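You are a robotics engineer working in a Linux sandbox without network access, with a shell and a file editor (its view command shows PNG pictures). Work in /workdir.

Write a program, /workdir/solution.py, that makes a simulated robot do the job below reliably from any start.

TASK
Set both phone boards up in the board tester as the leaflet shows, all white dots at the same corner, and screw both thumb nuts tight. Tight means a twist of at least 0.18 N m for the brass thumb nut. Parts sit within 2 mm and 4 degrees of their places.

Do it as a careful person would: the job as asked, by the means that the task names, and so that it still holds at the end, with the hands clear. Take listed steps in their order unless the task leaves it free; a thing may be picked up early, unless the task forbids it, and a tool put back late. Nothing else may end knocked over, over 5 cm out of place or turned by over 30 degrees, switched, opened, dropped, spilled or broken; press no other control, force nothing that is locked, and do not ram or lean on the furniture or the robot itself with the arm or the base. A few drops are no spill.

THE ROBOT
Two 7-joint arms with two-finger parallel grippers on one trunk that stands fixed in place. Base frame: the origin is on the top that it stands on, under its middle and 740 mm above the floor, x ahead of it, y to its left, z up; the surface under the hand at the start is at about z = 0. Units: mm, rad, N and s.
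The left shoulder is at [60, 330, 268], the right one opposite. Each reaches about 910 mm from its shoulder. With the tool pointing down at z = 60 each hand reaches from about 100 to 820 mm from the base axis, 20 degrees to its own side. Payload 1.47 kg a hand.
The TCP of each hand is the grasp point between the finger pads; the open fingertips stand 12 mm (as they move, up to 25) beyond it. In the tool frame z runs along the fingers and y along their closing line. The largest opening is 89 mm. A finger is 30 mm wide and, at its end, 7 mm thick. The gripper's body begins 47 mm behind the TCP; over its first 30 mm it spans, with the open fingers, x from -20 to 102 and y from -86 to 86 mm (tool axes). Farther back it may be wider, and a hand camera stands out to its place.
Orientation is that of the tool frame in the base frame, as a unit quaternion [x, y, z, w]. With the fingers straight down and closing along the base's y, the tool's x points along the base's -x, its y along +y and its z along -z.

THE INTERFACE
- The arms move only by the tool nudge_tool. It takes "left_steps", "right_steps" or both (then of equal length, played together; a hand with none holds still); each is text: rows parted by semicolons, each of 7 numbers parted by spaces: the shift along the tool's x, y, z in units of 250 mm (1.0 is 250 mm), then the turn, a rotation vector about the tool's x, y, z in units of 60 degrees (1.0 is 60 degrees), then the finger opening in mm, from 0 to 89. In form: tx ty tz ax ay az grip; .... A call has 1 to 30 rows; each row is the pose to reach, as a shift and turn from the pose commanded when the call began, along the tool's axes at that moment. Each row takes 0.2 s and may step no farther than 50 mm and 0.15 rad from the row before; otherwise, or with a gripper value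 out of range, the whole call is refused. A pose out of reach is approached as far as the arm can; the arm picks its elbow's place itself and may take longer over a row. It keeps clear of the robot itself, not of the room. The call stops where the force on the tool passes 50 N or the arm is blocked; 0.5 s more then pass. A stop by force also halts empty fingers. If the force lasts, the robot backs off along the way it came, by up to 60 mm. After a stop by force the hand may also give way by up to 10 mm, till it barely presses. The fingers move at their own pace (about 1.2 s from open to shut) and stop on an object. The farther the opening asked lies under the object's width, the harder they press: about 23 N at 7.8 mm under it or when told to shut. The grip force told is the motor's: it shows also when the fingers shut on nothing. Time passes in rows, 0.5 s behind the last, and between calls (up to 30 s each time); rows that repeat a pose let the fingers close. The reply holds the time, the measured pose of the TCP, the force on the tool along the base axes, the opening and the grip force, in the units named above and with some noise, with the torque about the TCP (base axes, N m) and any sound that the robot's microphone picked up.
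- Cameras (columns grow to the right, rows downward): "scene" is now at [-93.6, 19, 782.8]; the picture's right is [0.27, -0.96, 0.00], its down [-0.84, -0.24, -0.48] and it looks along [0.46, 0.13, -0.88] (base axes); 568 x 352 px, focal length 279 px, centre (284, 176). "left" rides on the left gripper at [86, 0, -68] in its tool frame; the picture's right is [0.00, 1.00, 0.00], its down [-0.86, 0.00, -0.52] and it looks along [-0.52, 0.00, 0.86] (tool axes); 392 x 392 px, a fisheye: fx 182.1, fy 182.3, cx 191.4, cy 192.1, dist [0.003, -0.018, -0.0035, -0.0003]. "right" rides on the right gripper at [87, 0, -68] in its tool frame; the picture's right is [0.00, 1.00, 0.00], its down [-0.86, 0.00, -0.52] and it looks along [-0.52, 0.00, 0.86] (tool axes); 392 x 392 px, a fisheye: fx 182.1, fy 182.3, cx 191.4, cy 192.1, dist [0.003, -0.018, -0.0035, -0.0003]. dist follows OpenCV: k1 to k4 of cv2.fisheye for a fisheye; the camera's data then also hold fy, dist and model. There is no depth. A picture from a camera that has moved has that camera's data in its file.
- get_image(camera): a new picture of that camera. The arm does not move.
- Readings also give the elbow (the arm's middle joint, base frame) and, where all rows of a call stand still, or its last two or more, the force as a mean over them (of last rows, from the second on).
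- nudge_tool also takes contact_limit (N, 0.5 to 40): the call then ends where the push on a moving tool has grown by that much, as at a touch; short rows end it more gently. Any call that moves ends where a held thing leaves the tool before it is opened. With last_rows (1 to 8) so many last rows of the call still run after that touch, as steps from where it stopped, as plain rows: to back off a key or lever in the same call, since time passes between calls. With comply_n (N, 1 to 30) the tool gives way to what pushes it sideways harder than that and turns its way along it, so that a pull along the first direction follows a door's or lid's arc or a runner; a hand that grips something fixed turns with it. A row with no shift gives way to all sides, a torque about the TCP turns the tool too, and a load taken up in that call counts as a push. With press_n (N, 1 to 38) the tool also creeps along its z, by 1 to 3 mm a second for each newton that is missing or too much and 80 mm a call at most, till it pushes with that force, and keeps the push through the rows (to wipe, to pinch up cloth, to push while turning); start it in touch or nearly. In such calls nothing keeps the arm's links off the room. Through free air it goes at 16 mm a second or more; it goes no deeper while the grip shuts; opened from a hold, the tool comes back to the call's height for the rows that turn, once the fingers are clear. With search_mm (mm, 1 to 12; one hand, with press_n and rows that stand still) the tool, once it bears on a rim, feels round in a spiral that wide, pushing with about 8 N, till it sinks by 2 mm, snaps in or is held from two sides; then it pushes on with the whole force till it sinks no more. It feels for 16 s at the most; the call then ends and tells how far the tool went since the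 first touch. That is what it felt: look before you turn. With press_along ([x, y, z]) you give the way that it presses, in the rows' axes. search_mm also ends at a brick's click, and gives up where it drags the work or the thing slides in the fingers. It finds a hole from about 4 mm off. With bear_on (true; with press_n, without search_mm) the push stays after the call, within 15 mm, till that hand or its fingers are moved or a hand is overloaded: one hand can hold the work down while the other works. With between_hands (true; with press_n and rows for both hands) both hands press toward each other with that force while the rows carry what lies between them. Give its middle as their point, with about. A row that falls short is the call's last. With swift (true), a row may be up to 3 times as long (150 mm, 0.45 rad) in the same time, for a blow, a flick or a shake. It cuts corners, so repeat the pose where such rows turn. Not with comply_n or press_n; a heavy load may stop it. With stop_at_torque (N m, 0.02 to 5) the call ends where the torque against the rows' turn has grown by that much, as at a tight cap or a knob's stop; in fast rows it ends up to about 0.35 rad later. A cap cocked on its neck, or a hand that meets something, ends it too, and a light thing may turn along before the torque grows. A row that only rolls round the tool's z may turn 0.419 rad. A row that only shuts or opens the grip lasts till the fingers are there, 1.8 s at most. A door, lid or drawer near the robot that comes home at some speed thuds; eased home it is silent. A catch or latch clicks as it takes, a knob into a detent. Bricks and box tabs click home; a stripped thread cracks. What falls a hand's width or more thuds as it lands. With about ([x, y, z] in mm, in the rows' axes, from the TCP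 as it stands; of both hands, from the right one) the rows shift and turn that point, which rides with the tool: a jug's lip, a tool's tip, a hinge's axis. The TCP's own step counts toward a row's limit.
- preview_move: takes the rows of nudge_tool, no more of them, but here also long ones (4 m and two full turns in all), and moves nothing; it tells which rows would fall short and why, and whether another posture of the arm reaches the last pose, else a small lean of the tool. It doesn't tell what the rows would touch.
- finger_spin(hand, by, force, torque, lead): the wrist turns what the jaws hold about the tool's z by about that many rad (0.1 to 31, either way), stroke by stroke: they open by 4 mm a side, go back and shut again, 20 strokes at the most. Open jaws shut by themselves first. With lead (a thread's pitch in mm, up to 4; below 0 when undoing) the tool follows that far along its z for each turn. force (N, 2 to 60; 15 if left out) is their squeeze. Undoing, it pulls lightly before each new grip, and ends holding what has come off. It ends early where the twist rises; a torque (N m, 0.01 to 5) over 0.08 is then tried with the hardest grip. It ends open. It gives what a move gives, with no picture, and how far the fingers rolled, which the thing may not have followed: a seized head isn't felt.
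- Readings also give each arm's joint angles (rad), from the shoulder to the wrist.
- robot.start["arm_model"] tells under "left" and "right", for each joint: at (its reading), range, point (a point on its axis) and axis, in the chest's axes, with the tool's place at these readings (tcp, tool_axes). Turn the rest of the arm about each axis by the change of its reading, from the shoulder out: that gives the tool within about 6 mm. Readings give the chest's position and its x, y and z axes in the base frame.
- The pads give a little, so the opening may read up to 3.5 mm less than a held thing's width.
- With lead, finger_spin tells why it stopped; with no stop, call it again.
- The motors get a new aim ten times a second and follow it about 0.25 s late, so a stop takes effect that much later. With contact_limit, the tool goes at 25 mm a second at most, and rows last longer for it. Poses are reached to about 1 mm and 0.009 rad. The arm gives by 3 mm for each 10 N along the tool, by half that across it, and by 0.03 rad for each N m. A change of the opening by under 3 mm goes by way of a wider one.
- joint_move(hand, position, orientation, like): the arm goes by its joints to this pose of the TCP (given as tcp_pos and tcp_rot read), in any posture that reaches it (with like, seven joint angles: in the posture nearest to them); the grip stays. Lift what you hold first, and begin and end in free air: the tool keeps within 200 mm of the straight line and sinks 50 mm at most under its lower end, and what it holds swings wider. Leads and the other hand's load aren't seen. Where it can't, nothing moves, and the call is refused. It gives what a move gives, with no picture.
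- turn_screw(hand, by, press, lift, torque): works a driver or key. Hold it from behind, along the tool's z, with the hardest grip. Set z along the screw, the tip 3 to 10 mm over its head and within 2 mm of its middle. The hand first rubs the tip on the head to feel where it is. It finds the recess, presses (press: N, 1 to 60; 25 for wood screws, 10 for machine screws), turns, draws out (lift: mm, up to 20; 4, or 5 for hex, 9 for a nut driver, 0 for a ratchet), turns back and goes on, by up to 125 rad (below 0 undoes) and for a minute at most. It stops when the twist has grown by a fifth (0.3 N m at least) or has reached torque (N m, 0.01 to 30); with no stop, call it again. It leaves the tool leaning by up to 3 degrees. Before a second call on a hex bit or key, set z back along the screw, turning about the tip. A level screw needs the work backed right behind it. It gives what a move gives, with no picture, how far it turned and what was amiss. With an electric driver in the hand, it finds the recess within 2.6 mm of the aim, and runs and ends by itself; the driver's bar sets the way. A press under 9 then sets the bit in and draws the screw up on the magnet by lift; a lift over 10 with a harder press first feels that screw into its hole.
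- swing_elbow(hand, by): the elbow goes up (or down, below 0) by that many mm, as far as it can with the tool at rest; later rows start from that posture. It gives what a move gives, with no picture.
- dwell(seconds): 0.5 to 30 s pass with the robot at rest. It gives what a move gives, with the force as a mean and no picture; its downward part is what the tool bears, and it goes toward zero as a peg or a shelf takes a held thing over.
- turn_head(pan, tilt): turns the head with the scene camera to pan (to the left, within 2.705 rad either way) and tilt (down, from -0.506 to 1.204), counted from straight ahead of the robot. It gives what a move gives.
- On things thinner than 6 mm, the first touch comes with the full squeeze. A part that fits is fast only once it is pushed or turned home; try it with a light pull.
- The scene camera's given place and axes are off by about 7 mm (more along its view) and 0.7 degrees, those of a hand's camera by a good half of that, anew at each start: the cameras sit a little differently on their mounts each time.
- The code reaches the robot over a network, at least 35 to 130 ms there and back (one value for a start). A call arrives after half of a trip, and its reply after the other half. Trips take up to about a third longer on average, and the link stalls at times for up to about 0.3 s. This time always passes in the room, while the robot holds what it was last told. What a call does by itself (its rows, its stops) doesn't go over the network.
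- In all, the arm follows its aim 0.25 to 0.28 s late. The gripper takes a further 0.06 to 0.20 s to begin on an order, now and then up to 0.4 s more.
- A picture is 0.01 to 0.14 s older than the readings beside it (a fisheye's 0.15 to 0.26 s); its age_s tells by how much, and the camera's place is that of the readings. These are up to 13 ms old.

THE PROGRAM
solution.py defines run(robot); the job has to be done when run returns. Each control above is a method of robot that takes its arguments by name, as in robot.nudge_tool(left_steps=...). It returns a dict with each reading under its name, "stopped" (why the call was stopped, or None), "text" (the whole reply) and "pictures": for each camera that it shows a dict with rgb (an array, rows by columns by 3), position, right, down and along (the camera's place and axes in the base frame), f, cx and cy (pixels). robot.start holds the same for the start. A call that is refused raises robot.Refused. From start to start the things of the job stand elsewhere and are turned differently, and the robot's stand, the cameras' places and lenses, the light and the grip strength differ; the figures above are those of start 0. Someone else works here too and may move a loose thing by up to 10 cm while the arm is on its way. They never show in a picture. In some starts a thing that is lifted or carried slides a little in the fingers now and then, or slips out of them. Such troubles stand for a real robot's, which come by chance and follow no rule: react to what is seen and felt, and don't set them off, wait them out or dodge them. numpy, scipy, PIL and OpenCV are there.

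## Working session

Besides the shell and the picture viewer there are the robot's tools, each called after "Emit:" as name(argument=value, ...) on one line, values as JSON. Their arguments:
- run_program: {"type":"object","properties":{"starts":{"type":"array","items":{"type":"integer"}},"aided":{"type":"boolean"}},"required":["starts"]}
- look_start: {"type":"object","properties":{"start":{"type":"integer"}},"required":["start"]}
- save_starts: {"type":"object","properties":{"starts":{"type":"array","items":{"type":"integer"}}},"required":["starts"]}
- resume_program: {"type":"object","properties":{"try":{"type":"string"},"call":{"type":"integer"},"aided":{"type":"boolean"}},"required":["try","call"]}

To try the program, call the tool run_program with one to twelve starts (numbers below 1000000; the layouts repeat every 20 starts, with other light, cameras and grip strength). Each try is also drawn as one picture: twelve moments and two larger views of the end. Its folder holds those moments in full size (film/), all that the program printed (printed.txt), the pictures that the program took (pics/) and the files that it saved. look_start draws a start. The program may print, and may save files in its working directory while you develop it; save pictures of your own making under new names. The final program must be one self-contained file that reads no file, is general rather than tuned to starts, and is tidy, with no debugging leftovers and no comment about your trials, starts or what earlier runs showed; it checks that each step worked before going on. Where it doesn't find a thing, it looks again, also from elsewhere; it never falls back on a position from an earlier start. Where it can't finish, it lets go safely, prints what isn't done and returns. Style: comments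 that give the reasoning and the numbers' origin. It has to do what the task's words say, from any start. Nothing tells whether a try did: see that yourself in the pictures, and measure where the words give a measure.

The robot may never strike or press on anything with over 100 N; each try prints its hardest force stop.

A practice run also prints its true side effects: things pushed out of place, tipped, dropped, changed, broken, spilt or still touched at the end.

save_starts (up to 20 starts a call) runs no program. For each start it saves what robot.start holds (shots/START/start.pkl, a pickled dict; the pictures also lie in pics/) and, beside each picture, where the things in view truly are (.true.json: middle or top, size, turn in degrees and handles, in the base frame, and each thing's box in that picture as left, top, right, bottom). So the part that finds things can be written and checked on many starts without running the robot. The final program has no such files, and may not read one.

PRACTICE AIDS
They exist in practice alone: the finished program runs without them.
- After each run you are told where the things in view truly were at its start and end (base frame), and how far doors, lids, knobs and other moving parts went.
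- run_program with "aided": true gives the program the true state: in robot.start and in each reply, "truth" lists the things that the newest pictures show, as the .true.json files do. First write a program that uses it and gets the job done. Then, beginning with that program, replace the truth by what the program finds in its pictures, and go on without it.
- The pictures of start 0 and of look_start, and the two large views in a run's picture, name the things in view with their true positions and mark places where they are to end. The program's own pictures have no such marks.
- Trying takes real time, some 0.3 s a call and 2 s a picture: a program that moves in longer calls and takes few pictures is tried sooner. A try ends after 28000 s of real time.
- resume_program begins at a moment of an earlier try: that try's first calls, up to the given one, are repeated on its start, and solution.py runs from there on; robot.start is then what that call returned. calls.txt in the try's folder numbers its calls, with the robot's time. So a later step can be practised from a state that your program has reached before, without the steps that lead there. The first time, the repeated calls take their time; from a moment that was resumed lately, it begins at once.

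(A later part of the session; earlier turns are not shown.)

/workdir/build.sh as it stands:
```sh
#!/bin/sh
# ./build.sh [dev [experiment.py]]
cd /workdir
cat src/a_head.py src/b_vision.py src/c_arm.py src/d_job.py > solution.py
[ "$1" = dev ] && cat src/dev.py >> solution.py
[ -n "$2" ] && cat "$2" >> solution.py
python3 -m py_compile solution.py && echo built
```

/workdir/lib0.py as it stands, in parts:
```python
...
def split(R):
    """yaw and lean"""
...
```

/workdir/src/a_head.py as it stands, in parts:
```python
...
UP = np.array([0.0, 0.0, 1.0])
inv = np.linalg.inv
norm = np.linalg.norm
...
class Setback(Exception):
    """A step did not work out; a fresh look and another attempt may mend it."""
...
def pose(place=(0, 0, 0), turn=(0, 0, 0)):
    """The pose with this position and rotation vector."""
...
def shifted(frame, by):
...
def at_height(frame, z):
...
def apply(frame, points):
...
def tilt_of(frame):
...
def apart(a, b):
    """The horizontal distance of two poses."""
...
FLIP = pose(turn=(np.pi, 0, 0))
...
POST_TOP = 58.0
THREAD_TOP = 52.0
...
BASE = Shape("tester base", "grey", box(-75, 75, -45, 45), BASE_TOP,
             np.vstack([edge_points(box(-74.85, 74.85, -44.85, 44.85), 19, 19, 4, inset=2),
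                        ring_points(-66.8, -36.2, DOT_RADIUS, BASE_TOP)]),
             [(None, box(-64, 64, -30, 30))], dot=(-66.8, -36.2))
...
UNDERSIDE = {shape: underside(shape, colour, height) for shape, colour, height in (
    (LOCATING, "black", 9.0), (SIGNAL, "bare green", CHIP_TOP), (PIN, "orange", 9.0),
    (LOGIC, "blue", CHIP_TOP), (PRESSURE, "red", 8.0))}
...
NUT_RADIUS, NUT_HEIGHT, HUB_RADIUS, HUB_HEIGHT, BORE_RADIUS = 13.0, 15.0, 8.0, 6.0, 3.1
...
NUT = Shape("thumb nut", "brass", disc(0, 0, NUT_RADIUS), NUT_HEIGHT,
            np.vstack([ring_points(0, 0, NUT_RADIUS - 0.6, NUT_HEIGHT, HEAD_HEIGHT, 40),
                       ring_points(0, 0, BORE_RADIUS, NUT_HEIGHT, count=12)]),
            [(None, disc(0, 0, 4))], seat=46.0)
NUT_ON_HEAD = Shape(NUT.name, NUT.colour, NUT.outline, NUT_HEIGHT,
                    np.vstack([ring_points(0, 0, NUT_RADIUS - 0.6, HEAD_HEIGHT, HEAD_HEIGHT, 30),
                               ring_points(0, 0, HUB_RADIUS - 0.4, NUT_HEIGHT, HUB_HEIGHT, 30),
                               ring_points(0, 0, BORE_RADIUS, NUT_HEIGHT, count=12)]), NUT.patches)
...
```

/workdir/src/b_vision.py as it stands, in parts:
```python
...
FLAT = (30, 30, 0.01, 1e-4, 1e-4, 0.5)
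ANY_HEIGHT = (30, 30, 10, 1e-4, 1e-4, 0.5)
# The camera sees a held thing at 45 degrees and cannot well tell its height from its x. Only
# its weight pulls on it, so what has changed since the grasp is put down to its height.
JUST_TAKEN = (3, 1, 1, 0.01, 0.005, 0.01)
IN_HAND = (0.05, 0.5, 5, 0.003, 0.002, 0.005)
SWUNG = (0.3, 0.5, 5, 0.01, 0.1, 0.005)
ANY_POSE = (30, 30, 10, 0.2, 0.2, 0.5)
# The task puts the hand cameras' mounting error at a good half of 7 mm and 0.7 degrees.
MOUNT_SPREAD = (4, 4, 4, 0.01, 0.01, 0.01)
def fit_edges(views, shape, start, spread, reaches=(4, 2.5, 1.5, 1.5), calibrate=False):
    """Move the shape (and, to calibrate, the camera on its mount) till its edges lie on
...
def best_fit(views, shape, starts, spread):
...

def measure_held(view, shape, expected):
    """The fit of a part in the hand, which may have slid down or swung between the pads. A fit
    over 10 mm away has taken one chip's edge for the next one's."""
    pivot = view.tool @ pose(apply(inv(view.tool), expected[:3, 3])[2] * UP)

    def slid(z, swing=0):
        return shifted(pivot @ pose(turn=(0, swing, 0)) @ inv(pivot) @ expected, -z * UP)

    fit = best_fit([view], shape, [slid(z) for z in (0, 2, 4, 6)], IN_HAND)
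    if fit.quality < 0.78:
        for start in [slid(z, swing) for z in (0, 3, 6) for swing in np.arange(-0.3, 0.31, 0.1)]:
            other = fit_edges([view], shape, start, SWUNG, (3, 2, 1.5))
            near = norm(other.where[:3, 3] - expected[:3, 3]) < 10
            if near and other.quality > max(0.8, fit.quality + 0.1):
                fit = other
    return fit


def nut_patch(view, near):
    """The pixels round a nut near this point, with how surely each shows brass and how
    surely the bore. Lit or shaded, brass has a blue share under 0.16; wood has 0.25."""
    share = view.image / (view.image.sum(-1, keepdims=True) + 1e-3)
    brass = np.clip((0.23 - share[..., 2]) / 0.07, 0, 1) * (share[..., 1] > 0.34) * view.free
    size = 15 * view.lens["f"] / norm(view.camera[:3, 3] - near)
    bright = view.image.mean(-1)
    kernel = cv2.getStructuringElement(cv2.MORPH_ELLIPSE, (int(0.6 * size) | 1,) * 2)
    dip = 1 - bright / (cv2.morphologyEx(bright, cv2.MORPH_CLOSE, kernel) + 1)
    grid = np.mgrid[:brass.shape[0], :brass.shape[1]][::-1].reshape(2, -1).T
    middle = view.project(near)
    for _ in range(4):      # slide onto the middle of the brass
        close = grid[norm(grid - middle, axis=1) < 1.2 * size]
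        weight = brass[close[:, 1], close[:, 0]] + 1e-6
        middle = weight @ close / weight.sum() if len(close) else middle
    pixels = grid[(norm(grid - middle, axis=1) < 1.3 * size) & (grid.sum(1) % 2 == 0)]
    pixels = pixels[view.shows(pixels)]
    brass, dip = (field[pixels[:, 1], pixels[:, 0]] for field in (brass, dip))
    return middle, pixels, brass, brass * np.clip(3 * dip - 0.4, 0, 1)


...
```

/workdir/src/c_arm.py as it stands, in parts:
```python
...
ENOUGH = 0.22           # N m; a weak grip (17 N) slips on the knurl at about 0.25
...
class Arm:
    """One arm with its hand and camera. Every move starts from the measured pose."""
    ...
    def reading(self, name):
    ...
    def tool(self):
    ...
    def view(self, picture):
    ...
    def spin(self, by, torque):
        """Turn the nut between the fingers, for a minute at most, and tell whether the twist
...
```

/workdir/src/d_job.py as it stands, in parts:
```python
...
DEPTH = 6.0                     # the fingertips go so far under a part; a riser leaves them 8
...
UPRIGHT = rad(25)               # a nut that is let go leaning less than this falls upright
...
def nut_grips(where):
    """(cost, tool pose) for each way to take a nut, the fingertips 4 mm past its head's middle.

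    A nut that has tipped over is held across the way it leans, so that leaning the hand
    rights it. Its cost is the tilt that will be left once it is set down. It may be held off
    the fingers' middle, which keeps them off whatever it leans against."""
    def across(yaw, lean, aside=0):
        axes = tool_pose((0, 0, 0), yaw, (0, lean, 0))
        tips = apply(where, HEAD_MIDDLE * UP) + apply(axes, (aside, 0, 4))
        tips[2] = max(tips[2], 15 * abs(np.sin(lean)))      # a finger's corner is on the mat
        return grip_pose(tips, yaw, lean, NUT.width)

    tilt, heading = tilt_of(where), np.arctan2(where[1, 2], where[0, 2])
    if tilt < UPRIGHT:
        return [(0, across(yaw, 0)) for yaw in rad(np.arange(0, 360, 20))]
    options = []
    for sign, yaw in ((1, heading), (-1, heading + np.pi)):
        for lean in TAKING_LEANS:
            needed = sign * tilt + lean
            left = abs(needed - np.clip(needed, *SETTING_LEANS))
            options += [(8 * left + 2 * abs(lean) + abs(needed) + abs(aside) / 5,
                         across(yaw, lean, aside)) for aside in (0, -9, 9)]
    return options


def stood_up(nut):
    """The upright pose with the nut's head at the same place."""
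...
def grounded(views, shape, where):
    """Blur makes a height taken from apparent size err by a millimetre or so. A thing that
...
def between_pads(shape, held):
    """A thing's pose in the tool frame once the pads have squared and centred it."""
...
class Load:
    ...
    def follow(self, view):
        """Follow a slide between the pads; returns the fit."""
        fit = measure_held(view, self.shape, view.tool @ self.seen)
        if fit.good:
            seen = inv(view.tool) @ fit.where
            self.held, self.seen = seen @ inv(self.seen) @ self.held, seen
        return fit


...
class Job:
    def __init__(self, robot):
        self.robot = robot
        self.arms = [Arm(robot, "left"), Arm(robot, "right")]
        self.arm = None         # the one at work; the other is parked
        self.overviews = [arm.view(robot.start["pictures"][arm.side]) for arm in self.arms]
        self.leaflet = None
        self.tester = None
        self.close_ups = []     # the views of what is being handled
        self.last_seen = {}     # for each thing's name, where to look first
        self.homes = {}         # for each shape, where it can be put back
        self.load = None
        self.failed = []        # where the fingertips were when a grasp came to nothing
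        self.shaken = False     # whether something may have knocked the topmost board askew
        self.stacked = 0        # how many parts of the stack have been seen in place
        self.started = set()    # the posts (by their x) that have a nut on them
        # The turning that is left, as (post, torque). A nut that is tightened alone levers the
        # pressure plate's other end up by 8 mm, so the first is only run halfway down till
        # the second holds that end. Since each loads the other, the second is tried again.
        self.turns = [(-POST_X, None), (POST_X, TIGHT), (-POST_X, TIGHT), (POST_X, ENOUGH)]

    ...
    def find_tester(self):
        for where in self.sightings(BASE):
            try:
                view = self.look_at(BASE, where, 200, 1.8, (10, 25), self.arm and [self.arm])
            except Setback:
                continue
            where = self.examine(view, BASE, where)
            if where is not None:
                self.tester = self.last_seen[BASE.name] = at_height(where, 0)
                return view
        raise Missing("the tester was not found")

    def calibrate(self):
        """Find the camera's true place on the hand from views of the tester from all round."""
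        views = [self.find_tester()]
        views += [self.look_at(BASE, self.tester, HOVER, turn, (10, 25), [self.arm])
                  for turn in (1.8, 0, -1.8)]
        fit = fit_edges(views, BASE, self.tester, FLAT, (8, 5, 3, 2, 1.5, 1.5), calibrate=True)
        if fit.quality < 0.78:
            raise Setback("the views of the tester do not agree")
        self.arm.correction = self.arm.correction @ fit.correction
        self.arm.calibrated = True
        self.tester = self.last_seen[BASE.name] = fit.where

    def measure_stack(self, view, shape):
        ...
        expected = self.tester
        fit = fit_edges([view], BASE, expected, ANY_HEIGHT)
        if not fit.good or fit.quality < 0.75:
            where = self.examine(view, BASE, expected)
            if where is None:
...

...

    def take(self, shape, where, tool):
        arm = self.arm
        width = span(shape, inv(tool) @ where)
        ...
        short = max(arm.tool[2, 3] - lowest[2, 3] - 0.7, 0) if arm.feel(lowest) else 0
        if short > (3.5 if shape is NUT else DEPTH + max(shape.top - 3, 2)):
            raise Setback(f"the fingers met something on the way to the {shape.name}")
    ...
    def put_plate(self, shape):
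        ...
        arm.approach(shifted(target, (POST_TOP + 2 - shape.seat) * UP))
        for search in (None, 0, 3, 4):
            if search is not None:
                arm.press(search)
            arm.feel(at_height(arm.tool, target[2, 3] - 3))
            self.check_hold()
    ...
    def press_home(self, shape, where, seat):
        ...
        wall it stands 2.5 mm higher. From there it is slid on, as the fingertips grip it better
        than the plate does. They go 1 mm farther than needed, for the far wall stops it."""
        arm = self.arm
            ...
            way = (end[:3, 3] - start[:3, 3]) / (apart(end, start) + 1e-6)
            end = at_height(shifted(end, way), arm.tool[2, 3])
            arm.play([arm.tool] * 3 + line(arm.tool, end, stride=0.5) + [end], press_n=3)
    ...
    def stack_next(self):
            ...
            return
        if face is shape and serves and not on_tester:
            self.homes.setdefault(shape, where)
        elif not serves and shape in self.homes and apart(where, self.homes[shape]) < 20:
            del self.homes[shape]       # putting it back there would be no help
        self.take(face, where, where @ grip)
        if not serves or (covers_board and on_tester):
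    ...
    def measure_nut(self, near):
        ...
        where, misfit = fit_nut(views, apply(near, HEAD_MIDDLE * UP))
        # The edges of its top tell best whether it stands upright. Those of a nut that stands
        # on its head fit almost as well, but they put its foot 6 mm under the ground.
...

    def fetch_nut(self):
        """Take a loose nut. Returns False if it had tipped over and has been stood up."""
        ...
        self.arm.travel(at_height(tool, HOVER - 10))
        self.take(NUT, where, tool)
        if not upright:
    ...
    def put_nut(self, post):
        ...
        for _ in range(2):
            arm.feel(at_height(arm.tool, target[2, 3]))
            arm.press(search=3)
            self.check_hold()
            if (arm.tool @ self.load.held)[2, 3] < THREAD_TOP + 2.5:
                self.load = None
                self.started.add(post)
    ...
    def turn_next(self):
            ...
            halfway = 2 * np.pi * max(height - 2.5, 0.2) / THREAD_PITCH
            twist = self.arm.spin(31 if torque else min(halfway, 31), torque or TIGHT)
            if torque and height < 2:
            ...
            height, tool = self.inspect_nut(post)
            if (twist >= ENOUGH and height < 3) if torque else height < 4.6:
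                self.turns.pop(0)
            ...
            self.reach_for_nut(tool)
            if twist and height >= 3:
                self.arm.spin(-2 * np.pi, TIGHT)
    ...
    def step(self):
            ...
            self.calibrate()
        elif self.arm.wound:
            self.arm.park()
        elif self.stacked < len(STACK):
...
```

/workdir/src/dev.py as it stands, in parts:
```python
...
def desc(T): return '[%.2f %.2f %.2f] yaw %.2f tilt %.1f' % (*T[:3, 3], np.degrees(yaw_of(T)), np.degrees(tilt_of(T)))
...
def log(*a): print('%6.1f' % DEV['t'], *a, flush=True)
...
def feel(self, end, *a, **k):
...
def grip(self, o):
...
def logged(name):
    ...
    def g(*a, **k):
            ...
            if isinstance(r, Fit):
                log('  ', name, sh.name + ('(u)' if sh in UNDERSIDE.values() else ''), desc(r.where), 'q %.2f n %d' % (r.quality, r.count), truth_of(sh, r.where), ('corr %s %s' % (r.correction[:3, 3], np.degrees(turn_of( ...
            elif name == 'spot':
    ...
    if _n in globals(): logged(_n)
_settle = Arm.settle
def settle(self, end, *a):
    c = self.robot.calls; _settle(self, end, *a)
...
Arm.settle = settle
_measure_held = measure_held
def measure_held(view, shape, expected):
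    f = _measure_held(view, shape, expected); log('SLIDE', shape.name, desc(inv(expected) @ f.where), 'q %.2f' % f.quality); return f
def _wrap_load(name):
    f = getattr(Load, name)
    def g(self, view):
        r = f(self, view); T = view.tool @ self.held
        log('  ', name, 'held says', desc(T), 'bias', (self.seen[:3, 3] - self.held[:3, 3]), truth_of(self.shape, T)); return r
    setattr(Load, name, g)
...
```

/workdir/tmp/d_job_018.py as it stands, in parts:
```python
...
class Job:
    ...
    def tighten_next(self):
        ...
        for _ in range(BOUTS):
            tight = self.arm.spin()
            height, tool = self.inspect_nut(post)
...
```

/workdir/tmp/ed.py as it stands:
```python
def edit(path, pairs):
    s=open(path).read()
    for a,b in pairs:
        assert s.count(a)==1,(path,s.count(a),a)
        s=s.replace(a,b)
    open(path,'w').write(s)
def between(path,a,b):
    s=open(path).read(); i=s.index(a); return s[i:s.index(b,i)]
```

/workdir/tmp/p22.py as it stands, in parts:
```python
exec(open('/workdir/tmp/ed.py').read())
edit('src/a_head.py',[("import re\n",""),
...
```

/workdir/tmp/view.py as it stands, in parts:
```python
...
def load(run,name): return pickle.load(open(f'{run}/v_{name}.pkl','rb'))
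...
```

View /workdir/tmp/a.png

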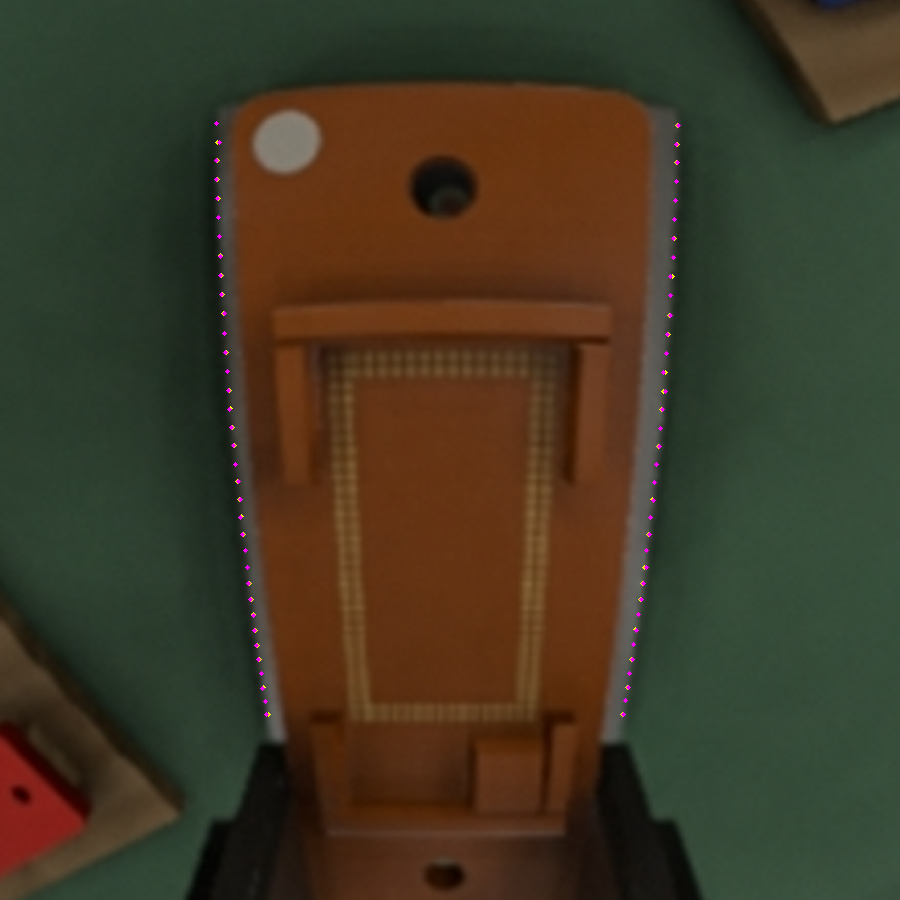

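```bash
cd /workdir && cat > tmp/p23.py <<'E'
exec(open('/workdir/tmp/ed.py').read())
edit('src/b_vision.py',[
('''IN_HAND = (0.05, 0.5, 5, 0.003, 0.002, 0.005)
SWUNG = (0.3, 0.5, 5, 0.01, 0.1, 0.005)
''','''IN_HAND = (1e-3, 0.5, 5, 1e-4, 0.002, 1e-4)
'''),
('''ANY_HEIGHT = (30, 30, 10, 1e-4, 1e-4, 0.5)
''','''ANY_HEIGHT = (30, 30, 10, 1e-4, 1e-4, 0.5)
ANY_POSE = (30, 30, 10, 0.2, 0.2, 0.5)
UNMOVED = (2, 2, 2, 1e-4, 1e-4, 0.03)   # keeps a thing from sliding along edges with hidden ends
'''),
('''ANY_POSE = (30, 30, 10, 0.2, 0.2, 0.5)
# The task''','''# The task'''),
(between('src/b_vision.py','def measure_held(','def nut_patch('),''),
])
edit('src/d_job.py',[
('''    """(cost, tool pose) for each way to take a nut, the fingertips 4 mm past its head's middle.

''','''    """(cost, tool pose) for each way to take a nut. The fingertips go 4 mm past its head's
    middle, or 7 if it is upright, which leaves it room to slide on its way to the post.

'''),
("    def across(yaw, lean, aside=0):","    def across(yaw, lean, aside=0, depth=4):"),
("apply(axes, (aside, 0, 4))","apply(axes, (aside, 0, depth))"),
("[(0, across(yaw, 0)) for","[(0, across(yaw, 0, depth=7)) for"),
('''        fit = measure_held(view, self.shape, view.tool @ self.seen)
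        if fit.good:
            seen = inv(view.tool) @ fit.where
            self.held, self.seen = seen @ inv(self.seen) @ self.held, seen
''','''        starts = [shifted(view.tool @ self.seen, -z * UP) for z in (0, 2, 4, 6)]
        fit = best_fit([view], self.shape, starts, IN_HAND)
        if fit.good:
            seen = inv(view.tool) @ fit.where
            self.held = between_pads(self.shape, seen @ inv(self.seen) @ self.held)
            self.seen = seen
'''),
('''        self.tester = None
''','''        self.tester = None      # its pose when it was last seen
        self.tester_lost = False
'''),
('''                self.tester = self.last_seen[BASE.name] = at_height(where, 0)
                return view
''','''                self.tester = self.last_seen[BASE.name] = at_height(where, 0)
                self.tester_lost = False
                return view
'''),
('''        fit = fit_edges([view], BASE, expected, ANY_HEIGHT)
''','''        fit = fit_edges([view], BASE, expected, UNMOVED)
'''),
('''                self.find_tester()
                return self.tester, False
''','''                self.tester_lost = True
                raise Setback("the tester is not where it was seen")
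'''),
('''    def take(self, shape, where, tool):
''','''    def take(self, shape, where, tool, slack):
        """Grasp and lift a thing; the fingers may be stopped up to slack short of this pose."""
'''),
("        if short > (3.5 if shape is NUT else DEPTH + max(shape.top - 3, 2)):","        if short > slack:"),
("        self.take(face, where, where @ grip)","        self.take(face, where, where @ grip, DEPTH + max(face.top - 3, 2))"),
("        self.take(NUT, where, tool)","        self.take(NUT, where, tool, 6.5 if upright else 3.5)"),
('''than the plate does. They go 1 mm farther than needed, for the far wall stops it."""''',
 '''than the plate does. They go 4 mm farther than needed, since up to 3.5 are lost in the
        give of arm and pads, and the far wall stops it."""'''),
("end = at_height(shifted(end, way), arm.tool[2, 3])","end = at_height(shifted(end, 4 * way), arm.tool[2, 3])"),
('''        if face is shape and serves and not on_tester:
            self.homes.setdefault(shape, where)
        elif not serves and shape in self.homes and apart(where, self.homes[shape]) < 20:
            del self.homes[shape]       # putting it back there would be no help
''','''        # It is no help to put a part back where it can only be taken awkwardly.
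        if serves and abs(grip[0, 3]) < 1 and not on_tester:
            self.homes.setdefault(shape, where)
        elif shape in self.homes and apart(where, self.homes[shape]) < 20:
            del self.homes[shape]
'''),
(between('src/d_job.py',"        # The edges of its top tell best","    def fetch_nut("),
'''        # Its silhouette hardly tells which way up a nut stands, but its edges do. Those of a nut
        # on its head score 0.76 and more if it is, and else under 0.6.
        fit = fit_edges(views, NUT_ON_HEAD, shifted(stood_up(where), 3 * UP), ANY_HEIGHT)
        if fit.quality > 0.68:
            return fit.where @ pose(NUT_HEIGHT * UP) @ FLIP
        fit = fit_edges(views, NUT, stood_up(where), ANY_HEIGHT)
        if fit.quality > 0.75:
            flat = grounded(views, NUT, fit.where)
            return fit.where if flat is None else flat
        if misfit > 0.08:
            raise Setback("the two views of the thumb nut do not agree")
        return stood_up(where) if tilt_of(where) < UPRIGHT else where

'''),
('''            arm.feel(at_height(arm.tool, target[2, 3]))
            arm.press(search=3)
''','''            arm.feel(at_height(arm.tool, target[2, 3]))
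            if (arm.tool @ self.load.held)[2, 3] > POST_TOP + 3:
                raise Setback("the thumb nut has slid down in the fingers")
            arm.press(search=3)
'''),
('''            twist = self.arm.spin(''','''            tight = self.arm.spin('''),
("            if (twist >= ENOUGH and height < 3) if torque else height < 4.6:","            if (tight and height < 3) if torque else height < 4.6:"),
("            if twist and height >= 3:","            if tight and height >= 3:"),
('''        elif self.arm.wound:
''','''        elif self.tester_lost:
            self.find_tester()
        elif self.arm.wound:
'''),
])
edit('src/dev.py',[
('''_measure_held = measure_held
def measure_held(view, shape, expected):
    f = _measure_held(view, shape, expected); log('SLIDE', shape.name, desc(inv(expected) @ f.where), 'q %.2f' % f.quality); return f
''',''),
("        r = f(self, view); T = view.tool @ self.held\n","        h = self.held; r = f(self, view); T = view.tool @ self.held\n        if name == 'follow': log('SLIDE', self.shape.name, desc(inv(h) @ self.held), 'q %.2f' % r.quality)\n"),
("                log('  ', name, sh.name + ('(u)' if sh in UNDERSIDE.values() else ''),","                log('  ', name, sh.name + ('(u)' if sh in (*UNDERSIDE.values(), NUT_ON_HEAD) else ''),"),
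("_settle = Arm.settle\n","""_press = Arm.press
def press(self, search=0):
    s = self.tool; _press(self, search); log('#%d' % self.robot.calls, '  press', search, 'went', self.tool[:3, 3] - s[:3, 3], 'F', self.reading('wrist_force'))
Arm.press = press
_settle = Arm.settle
"""),
])
E
python3 tmp/p23.py && ./build.sh dev; for d in runs/021*; do echo $d; grep -A4 -E "follow held" $d/printed.txt >/dev/null; awk '/SLIDE .*plate/{f=1;print} f&&/feel|TEXT/{print} />> sits|SETBACK/{f=0}' $d/printed.txt | sed -E 's/rot \[[^]]*\]//; s/stopped in row.*//; s/the left tool went since the first touch/went/; s/ +/ /g' | cut -c1-120; done
```

```text
built
runs/021_start21
 67.1 SLIDE locating plate [-0.18 0.00 -0.03] yaw -0.01 tilt 0.0 q 0.92
 73.8 #67 feel from [ 0. 0. 43.01] TOUCH miss [ 0.2 0. 39.41] z 72.8 F [-0.2, 0.9, -0.2] gap 52.3
 77.7 #69 feel from [ 0. 0. 19.31] TOUCH miss [ 0.2 -0.2 16.21] z 49.6 F [-0.2, 2.8, 0.3] gap 52.3
 95.5 #70 TEXT ['went: [-1.5, 2.0, 0.2]']
 96.6 #71 feel from [0. 0. 9.61] TOUCH miss [0.2 0.5 9.81] z 43.2 F [-0.2, -1.2, 0.5] gap 52.3
 200.0 SLIDE pin plate [0.02 -0.10 -0.02] yaw 0.06 tilt 0.1 q 0.93
 206.8 #181 feel from [ 0. 0. 33.77] TOUCH miss [ 0.9 0. 30.97] z 74.7 F [-0.8, -2.1, 0.1] gap 43.8
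 211.4 #183 feel from [ 0. 0. 18.37] TOUCH miss [ 0.1 0.3 10.97] z 54.7 F [0.3, -4.4, -0.9] gap 43.8
 312.2 SLIDE pressure plate [0.07 0.09 -0.01] yaw -0.05 tilt 0.0 q 0.97
 318.7 #287 feel from [ 0. 0. 25.4] TOUCH miss [ 0.2 -0.2 21.1] z 74.5 F [0.6, -0.4, -1.2] gap 40.2
 322.3 #289 feel from [0. 0. 5.6] TOUCH miss [0. 0. 5.8] z 59.2 F [3.1, 0.6, 1.3] gap 40.2
runs/021_start22
 71.4 SLIDE locating plate [-0.02 -0.02 -0.03] yaw 0.04 tilt 0.0 q 0.95
 77.5 #71 feel from [ 0. 0. 42.51] TOUCH miss [ 0. -0.1 39.81] z 74.4 F [-0.1, -0.6, -1.0] gap 51.9
 81.6 #73 feel from [ 0. 0. 26.41] TOUCH miss [ 0.1 0.2 20.41] z 55.0 F [-4.2, -4.5, -3.3] gap 51.9
 95.8 #74 TEXT ['went: [-0.9, 3.0, 0.0]', '
 96.8 #75 feel from [0. 0. 8.21] TOUCH miss [ 0. -0.1 8.11] z 42.7 F [-0.1, 0.3, 0.3] gap 51.9
 215.5 SLIDE pin plate [0.07 -0.06 -0.05] yaw 0.03 tilt 0.0 q 0.91
 221.8 #192 feel from [ 0. 0. 35.] TOUCH miss [ 0.5 1.1 30.7] z 75.8 F [-0.1, 0.1, 0.4] gap 43.8
 226.2 #194 feel from [ 0. 0. 18.6] TOUCH miss [ 0.1 -0.3 11.8] z 56.9 F [-0.3, -2.0, 0.1] gap 43.8
 327.4 SLIDE pressure plate [0.22 -0.04 -0.37] yaw -0.01 tilt 0.2 q 0.93
 336.0 #295 feel from [ 0. 0. 24.03] TOUCH miss [0.5 0.1 5.13] z 59.2 F [-0.7, -0.2, -0.1] gap 39.8
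runs/021_start26
 62.9 SLIDE locating plate [-0.04 -0.01 -0.13] yaw 0.02 tilt 0.0 q 0.95
 74.1 #69 feel from [ 0. 0. 42.93] TOUCH miss [ 0.5 0.2 11.73] z 44.8 F [0.6, -1.2, 0.1] gap 52.0
 172.7 SLIDE pin plate [-0.71 -0.00 -1.13] yaw 0.03 tilt 0.4 q 0.89
 179.3 #175 feel from [ 0. 0. 33.36] TOUCH miss [-0.5 0.4 29.56] z 74.3 F [-0.1, 0.3, -0.4] gap 43.7
 182.8 #177 feel from [ 0. 0. 29.16] TOUCH miss [-0.2 -0.1 29.06] z 73.8 F [-1.6, -0.2, 0.9] gap 43.7
 190.4 #178 TEXT ['went: [-0.4, -0.7, 0.2]', '
 191.5 #179 feel from [0. 0. 5.26] TOUCH miss [-0.1 -0.3 5.26] z 50.0 F [-1.2, -0.4, 1.0] gap 43.7
 292.2 SLIDE pressure plate [-0.03 -0.03 -0.29] yaw -0.03 tilt 0.1 q 0.96
 298.9 #286 feel from [ 0. 0. 25.18] TOUCH miss [ 0. -0.7 20.38] z 74.0 F [0.5, 0.8, 0.2] gap 40.1
 302.5 #288 feel from [0. 0. 5.38] TOUCH miss [-0.2 0. 5.58] z 59.2 F [-0.6, 0.1, 0.8] gap 40.1
runs/021_start27
 70.9 SLIDE locating plate [-0.08 -0.00 -0.05] yaw -0.02 tilt 0.0 q 0.95
 78.0 #67 feel from [ 0. 0. 43.35] TOUCH miss [-0.9 -0.1 38.65] z 72.2 F [-0.7, 1.1, -0.3] gap 51.9
 81.8 #69 feel from [0. 0. 9.25] TOUCH miss [0. 0.1 9.25] z 42.8 F [-1.2, 0.9, 0.1] gap 51.9
 185.3 SLIDE pin plate [-0.26 -0.08 -0.41] yaw 0.00 tilt 0.2 q 0.92
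 192.6 #174 feel from [ 0. 0. 33.84] TOUCH miss [-0.5 0.2 29.64] z 74.7 F [-0.8, -0.5, -0.5] gap 43.9
 196.6 #176 feel from [ 0. 0. 12.44] TOUCH miss [ 0. -0.1 9.44] z 54.5 F [-0.4, -1.0, 0.6] gap 43.9
 302.6 SLIDE pressure plate [-0.17 -0.02 -0.39] yaw -0.09 tilt 0.0 q 0.91
 309.9 #352 feel from [ 0. 0. 24.93] TOUCH miss [-0.1 1. 21.43] z 78.0 F [-1.3, 0.1, -0.6] gap 40.1
 314.0 #354 feel from [ 0. 0. 20.63] TOUCH miss [-0.3 0.1 13.43] z 70.0 F [-3.3, -0.5, -1.2] gap 40.1
runs/021_start28
 68.1 SLIDE locating plate [0.02 0.02 -0.04] yaw -0.01 tilt 0.0 q 0.96
 78.9 #70 feel from [ 0. 0. 42.56] TOUCH miss [-0.3 0. 8.16] z 42.7 F [-0.3, 0.2, 0.7] gap 51.7
 189.1 SLIDE pin plate [-0.52 0.09 -0.69] yaw -0.08 tilt 0.2 q 0.95
 195.5 #184 feel from [ 0. 0. 34.27] TOUCH miss [-0.5 0.8 29.17] z 74.8 F [-0.6, 0.2, -0.1] gap 43.9
 198.9 #186 feel from [0. 0. 4.17] TOUCH miss [0.1 0.1 4.17] z 49.8 F [-1.1, 1.7, 1.4] gap 43.9
 323.5 SLIDE pressure plate [-0.57 0.01 -0.67] yaw -0.03 tilt 0.2 q 0.97
 330.0 #306 feel from [ 0. 0. 25.2] TOUCH miss [-1. 0.7 20.2] z 73.6 F [0.5, 0.2, -0.5] gap 39.8
 333.8 #308 feel from [0. 0. 5.8] TOUCH miss [-0.1 0.1 6. ] z 59.4 F [-0.1, 1.6, 1.8] gap 39.8
runs/021_start35
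 66.2 SLIDE locating plate [0.03 -0.03 -0.03] yaw -0.01 tilt 0.0 q 0.97
 72.7 #68 feel from [ 0. 0. 43.51] TOUCH miss [-0.8 -0.9 39.71] z 73.2 F [-0.3, -0.1, -1.4] gap 52.0
 76.5 #70 feel from [ 0. 0. 10.91] TOUCH miss [ 0. -0.1 9.31] z 42.8 F [-0.6, -0.9, 0.6] gap 52.0
 193.7 SLIDE pin plate [0.07 0.01 -0.06] yaw 0.02 tilt 0.1 q 0.89
 200.1 #200 feel from [ 0. 0. 33.66] TOUCH miss [ 0.6 -0.3 30.36] z 73.4 F [-0.6, -1.9, 0.6] gap 43.6
 204.7 #202 feel from [ 0. 0. 17.76] TOUCH miss [ 0. 0.1 10.26] z 53.3 F [-0.6, -4.4, -0.7] gap 43.6
 288.9 SLIDE pressure plate [-0.27 -0.01 -5.92] yaw -0.20 tilt 0.5 q 0.93
 297.7 #302 feel from [ 0. 0. 25.19] TOUCH miss [ 0.5 -0.9 3.89] z 64.9 F [-0.3, -0.1, -0.3] gap 39.8
runs/021_start36
 60.1 SLIDE locating plate [0.04 -0.01 -3.19] yaw -0.02 tilt 0.0 q 0.96
 66.6 #67 feel from [ 0. 0. 42.85] TOUCH miss [-0.1 -0.5 37.95] z 74.5 F [-0.3, -0.3, -0.6] gap 51.9
 70.5 #69 feel from [0. 0. 8.15] TOUCH miss [-0.2 0.2 6.35] z 42.9 F [-0.8, -0.5, 0.0] gap 51.9
 173.3 SLIDE pin plate [-0.18 -0.02 -0.43] yaw 0.02 tilt 0.5 q 0.97
 299.2 SLIDE pin plate [0.30 -0.05 -0.66] yaw 0.05 tilt 0.3 q 0.92
 309.7 #319 feel from [ 0. 0. 34.33] TOUCH miss [ 0. -0.2 2.13] z 53.1 F [-0.4, 0.2, 0.7] gap 44.1
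 557.8 SLIDE pressure plate [-0.01 0.04 -0.33] yaw 0.08 tilt 0.2 q 0.89
 566.5 #650 feel from [ 0. 0. 25.1] TOUCH miss [ 0.1 -0.4 3.1] z 62.4 F [-0.4, -1.3, 0.8] gap 39.9
runs/021_start37
 52.2 SLIDE locating plate [-0.07 -0.05 -0.04] yaw 0.01 tilt 0.0 q 0.96
 63.6 #58 feel from [ 0. 0. 43.05] TOUCH miss [ 0.6 -0.7 9.55] z 42.8 F [2.3, -2.8, 0.4] gap 52.0
 148.9 SLIDE pin plate [-0.25 -0.11 -0.47] yaw 0.17 tilt 0.2 q 0.96
 156.8 #151 feel from [ 0. 0. 34.12] TOUCH miss [ 0.6 -0.7 21.72] z 66.0 F [1.0, 0.1, -1.4] gap 44.1
 160.5 #153 feel from [0. 0. 5.52] TOUCH miss [-0.1 0.1 5.62] z 49.9 F [0.3, 0.1, 0.4] gap 44.1
 320.9 SLIDE pressure plate [-0.26 0.03 -0.77] yaw -0.00 tilt 0.6 q 0.92
 329.4 #327 feel from [ 0. 0. 24.8] TOUCH miss [ 0.9 -0.2 5.4] z 62.4 F [0.8, 0.1, 0.4] gap 39.8
```

```bash
cd /workdir && cat > tmp/p24.py <<'E'
exec(open('/workdir/tmp/ed.py').read())
edit('src/d_job.py',[
('''        for search in (None, 0, 3, 4):
            if search is not None:
                arm.press(search)
''','''        for search in (None, 0, 3, 4, 0):
            on_ends = (arm.tool @ self.load.held)[2, 3] > THREAD_TOP
            if search is not None:
                arm.press(search if on_ends else 0)
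''')])
E
python3 tmp/p24.py && ./build.sh dev; cat > tmp/moved.py <<'E'
import pickle,glob,sys,numpy as np
for run in sorted(sum((glob.glob('/workdir/runs/'+a+'*') for a in sys.argv[1:]),[])):
    last={}; out=[]
    for f in sorted(glob.glob(run+'/v_*.pkl')):
        d=pickle.load(open(f,'rb')); seen={}
        for t in d['truth'] or []:
            if 'nut' in t['name']: continue
            c=np.array(t['centre']); k=t['name']
            if k in last and np.linalg.norm(c[:2]-last[k][:2])>4 and abs(c[2]-last[k][2])<1.5 and (c[2]<23 or 'base' in k or 'leaf' in k):
                out.append('%s %s %s->%s'%(f[-7:-4],k,last[k][:2],c[:2]))
            last[k]=c
    print(run.split('/')[-1],out)
E
python3 tmp/moved.py 015 016 017 018 019 02
```

```text
built
015_start2 []
015_start7 []
016_start17 ['029 pressure plate [224. 388.]->[231. 388.]', '029 plate rest [287. 378.]->[295. 378.]', '030 pressure plate [231. 388.]->[239. 388.]', '030 plate rest [295. 378.]->[302. 378.]', '034 pressure plate [239. 388.]->[247. 387.]', '034 plate rest [302. 378.]->[311. 377.]', '035 pressure plate [247. 387.]->[256. 387.]', '035 plate rest [311. 377.]->[320. 377.]', '036 pressure plate [256. 387.]->[264. 387.]', '036 plate rest [320. 377.]->[330. 376.]', '039 pressure plate [264. 387.]->[271. 387.]', '039 plate rest [330. 376.]->[338. 376.]', '042 plate rest [338. 376.]->[332. 376.]']
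016_start7 []
017_start15 []
017_start16 []
017_start17 []
017_start3 []
018_start0 ['014 locating plate [427.  96.]->[ 334. -248.]']
018_start3 ['018 logic board [288. -66.]->[284. -67.]', '018 board rest [328. -89.]->[323. -89.]']
019_start0 []
020_start24 []
020_start25 []
020_start35 []
020_start37 []
021_start21 []
021_start22 []
021_start26 []
021_start27 []
021_start28 []
021_start35 []
021_start36 ['050 pressure plate [218. 391.]->[218. 371.]']
021_start37 []
```

```bash
cd /workdir && cat > tmp/moved2.py <<'E'
import pickle,glob,sys,json,numpy as np
L=json.load(open('/workdir/tmp/layouts.json'))
for run in sorted(sum((glob.glob('/workdir/runs/'+a+'*') for a in sys.argv[1:]),[])):
    st=int(run.split('start')[-1])%20
    lay=L[str(st)] if isinstance(L,dict) else L[st]
    out={}
    for f in sorted(glob.glob(run+'/v_*.pkl')):
        d=pickle.load(open(f,'rb'))
        for t in d['truth'] or []:
            c=np.array(t['centre']); k=t['name']
            same=[np.array(u['centre']) for u in (lay.values() if isinstance(lay,dict) else lay) if u['name']==k]
            if not same or (c[2]>24 and 'base' not in k and 'leaf' not in k): continue
            dd=min(np.linalg.norm(c[:2]-u[:2]) for u in same)
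            if dd>4 and k not in out: out[k]='%s %.0f mm'%(f[-7:-4],dd)
    print(run.split('/')[-1],out)
E
python3 -c "
import json;L=json.load(open('/workdir/tmp/layouts.json'));print(type(L),str(L)[:400])"; python3 tmp/moved2.py 015 016 017 018 019 02
```

```text
<class 'dict'> {'0': {'tester base': [256.0, 22.0, 29.0, 85.0], 'locating plate': [370.0, 289.0, 22.0, -103.0], 'signal board': [489.0, -83.0, 19.0, -101.0], 'pin plate': [453.0, 270.0, 22.0, -103.0], 'logic board': [418.0, -69.0, 19.0, -101.0], 'pressure plate': [287.0, 308.0, 21.0, -103.0], 'nut0': [241.0, -213.0, 8.0, -54.0], 'nut1': [493.0, -173.0, 17.0, -91.0], 'board rest': [448.0, -103.0, 9.0, -101.0], 'pTraceback (most recent call last):
  File "/workdir/tmp/moved2.py", line 11, in <module>
    same=[np.array(u['centre']) for u in (lay.values() if isinstance(lay,dict) else lay) if u['name']==k]
                                                                                            ~^^^^^^^^
TypeError: list indices must be integers or slices, not str
```

```bash
cd /workdir && sed -i "s/same=.*/same=[np.array(u[:3]) for n,u in lay.items() if n==k or (n.startswith('nut') and 'nut' in k)]/" tmp/moved2.py && python3 tmp/moved2.py 012 013 014 015 016 017 018 019 02; python3 -c "
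import json;L=json.load(open('/workdir/tmp/layouts.json'))
for k,v in L.items(): print(k,{a.split()[0][:4]+a[-1]:[int(x) for x in b] for a,b in v.items() if a in('tester base','nut0','nut1','pressure plate','signal board')})"
```

```text
012_start0 {}
012_start1 {}
013_start0 {}
013_start1 {}
014_start17 {'brass thumb nut': '009 88 mm'}
014_start5 {'brass thumb nut': '007 123 mm', 'logic board': '021 5 mm', 'board rest': '021 4 mm'}
015_start2 {'brass thumb nut': '024 79 mm'}
015_start7 {}
016_start17 {'pressure plate': '020 21 mm', 'plate rest': '029 8 mm'}
016_start7 {}
017_start15 {'signal board': '012 219 mm'}
017_start16 {'tester base': '021 4 mm'}
017_start17 {'pressure plate': '024 75 mm'}
017_start3 {}
018_start0 {'locating plate': '008 200 mm', 'signal board': '020 205 mm', 'logic board': '031 210 mm'}
018_start3 {'signal board': '011 173 mm', 'logic board': '018 4 mm', 'board rest': '018 5 mm', 'pin plate': '024 213 mm'}
019_start0 {}
020_start24 {}
020_start25 {'brass thumb nut': '031 153 mm'}
020_start35 {'brass thumb nut': '040 46 mm'}
020_start37 {'brass thumb nut': '028 81 mm', 'board rest': '061 4 mm'}
021_start21 {'brass thumb nut': '031 95 mm'}
021_start22 {'tester base': '038 5 mm'}
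021_start26 {}
021_start27 {}
021_start28 {'brass thumb nut': '036 84 mm'}
021_start35 {'brass thumb nut': '038 59 mm'}
021_start36 {'pin plate': '020 539 mm', 'pressure plate': '050 20 mm', 'brass thumb nut': '070 126 mm'}
021_start37 {'brass thumb nut': '034 82 mm'}
0 {'teste': [256, 22, 29, 85], 'signd': [489, -83, 19, -101], 'prese': [287, 308, 21, -103], 'nut00': [241, -213, 8, -54], 'nut11': [493, -173, 17, -91]}
1 {'teste': [305, 63, 29, -82], 'signd': [427, -123, 19, -98], 'prese': [249, 312, 21, -95], 'nut00': [158, -149, 8, -84], 'nut11': [437, -215, 17, 73]}
2 {'teste': [133, 95, 29, 92], 'signd': [348, 65, 19, -89], 'prese': [244, 336, 21, -73], 'nut00': [388, -199, 8, 35], 'nut11': [463, -48, 8, -25]}
3 {'teste': [267, 104, 29, -160], 'signd': [359, -56, 19, -82], 'prese': [265, 327, 21, -106], 'nut00': [340, -150, 17, -162], 'nut11': [493, -182, 8, 103]}
4 {'teste': [400, 205, 29, -5], 'signd': [294, 88, 19, -88], 'prese': [318, 383, 21, -100], 'nut00': [416, -96, 8, 134], 'nut11': [488, -4, 8, -38]}
5 {'teste': [398, 79, 29, 173], 'signd': [464, -45, 19, -65], 'prese': [325, 243, 21, -95], 'nut00': [205, -55, 8, -102], 'nut11': [533, -56, 13, 108]}
6 {'teste': [330, 229, 29, -13], 'signd': [283, 100, 19, -78], 'prese': [229, 399, 21, -68], 'nut00': [310, -146, 8, -64], 'nut11': [460, -102, 8, -129]}
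7 {'teste': [416, 72, 29, -21], 'signd': [386, -67, 19, -76], 'prese': [175, 299, 21, -101], 'nut00': [326, -172, 17, 59], 'nut11': [483, -89, 8, -33]}
8 {'teste': [368, 119, 29, 21], 'signd': [309, -21, 19, -85], 'prese': [268, 366, 21, -57], 'nut00': [323, -168, 8, 59], 'nut11': [284, -119, 17, -139]}
9 {'teste': [334, 159, 29, -15], 'signd': [406, -4, 19, -100], 'prese': [255, 360, 21, -98], 'nut00': [242, -139, 8, 29], 'nut11': [469, -148, 8, 112]}
10 {'teste': [374, 99, 29, 151], 'signd': [445, -91, 19, -95], 'prese': [305, 340, 21, -84], 'nut00': [381, -180, 17, 134], 'nut11': [439, -161, 17, -95]}
11 {'teste': [438, 242, 29, 123], 'signd': [381, 68, 19, -89], 'prese': [317, 447, 21, -86], 'nut00': [243, -139, 8, 121], 'nut11': [486, -16, 8, 90]}
12 {'teste': [287, 131, 29, 37], 'signd': [350, -75, 19, -110], 'prese': [266, 376, 21, -94], 'nut00': [283, -131, 17, -54], 'nut11': [468, -96, 8, 45]}
13 {'teste': [352, 2, 29, -19], 'signd': [421, -143, 19, -82], 'prese': [260, 174, 21, -67], 'nut00': [153, -44, 8, -29], 'nut11': [461, -221, 17, 156]}
14 {'teste': [301, 193, 29, -142], 'signd': [326, -3, 19, -105], 'prese': [270, 420, 21, -102], 'nut00': [284, -215, 8, 50], 'nut11': [402, -142, 8, 132]}
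15 {'teste': [299, 172, 29, -88], 'signd': [320, -9, 19, -108], 'prese': [205, 372, 21, -90], 'nut00': [342, -158, 8, -129], 'nut11': [343, -91, 12, -95]}
16 {'teste': [241, 188, 29, 151], 'signd': [385, 42, 19, -85], 'prese': [217, 391, 21, -87], 'nut00': [301, -102, 8, 37], 'nut11': [469, -78, 8, 34]}
17 {'teste': [336, 132, 29, -118], 'signd': [362, -43, 19, -95], 'prese': [203, 388, 21, -97], 'nut00': [388, -151, 12, 118], 'nut11': [405, -82, 12, -87]}
18 {'teste': [231, 75, 29, -106], 'signd': [453, -60, 19, -91], 'prese': [327, 338, 21, -90], 'nut00': [198, -98, 8, 139], 'nut11': [294, -151, 8, 115]}
19 {'teste': [231, 166, 29, 104], 'signd': [368, -15, 19, -88], 'prese': [297, 351, 21, -72], 'nut00': [211, -17, 8, 64], 'nut11': [472, -57, 8, -155]}
```

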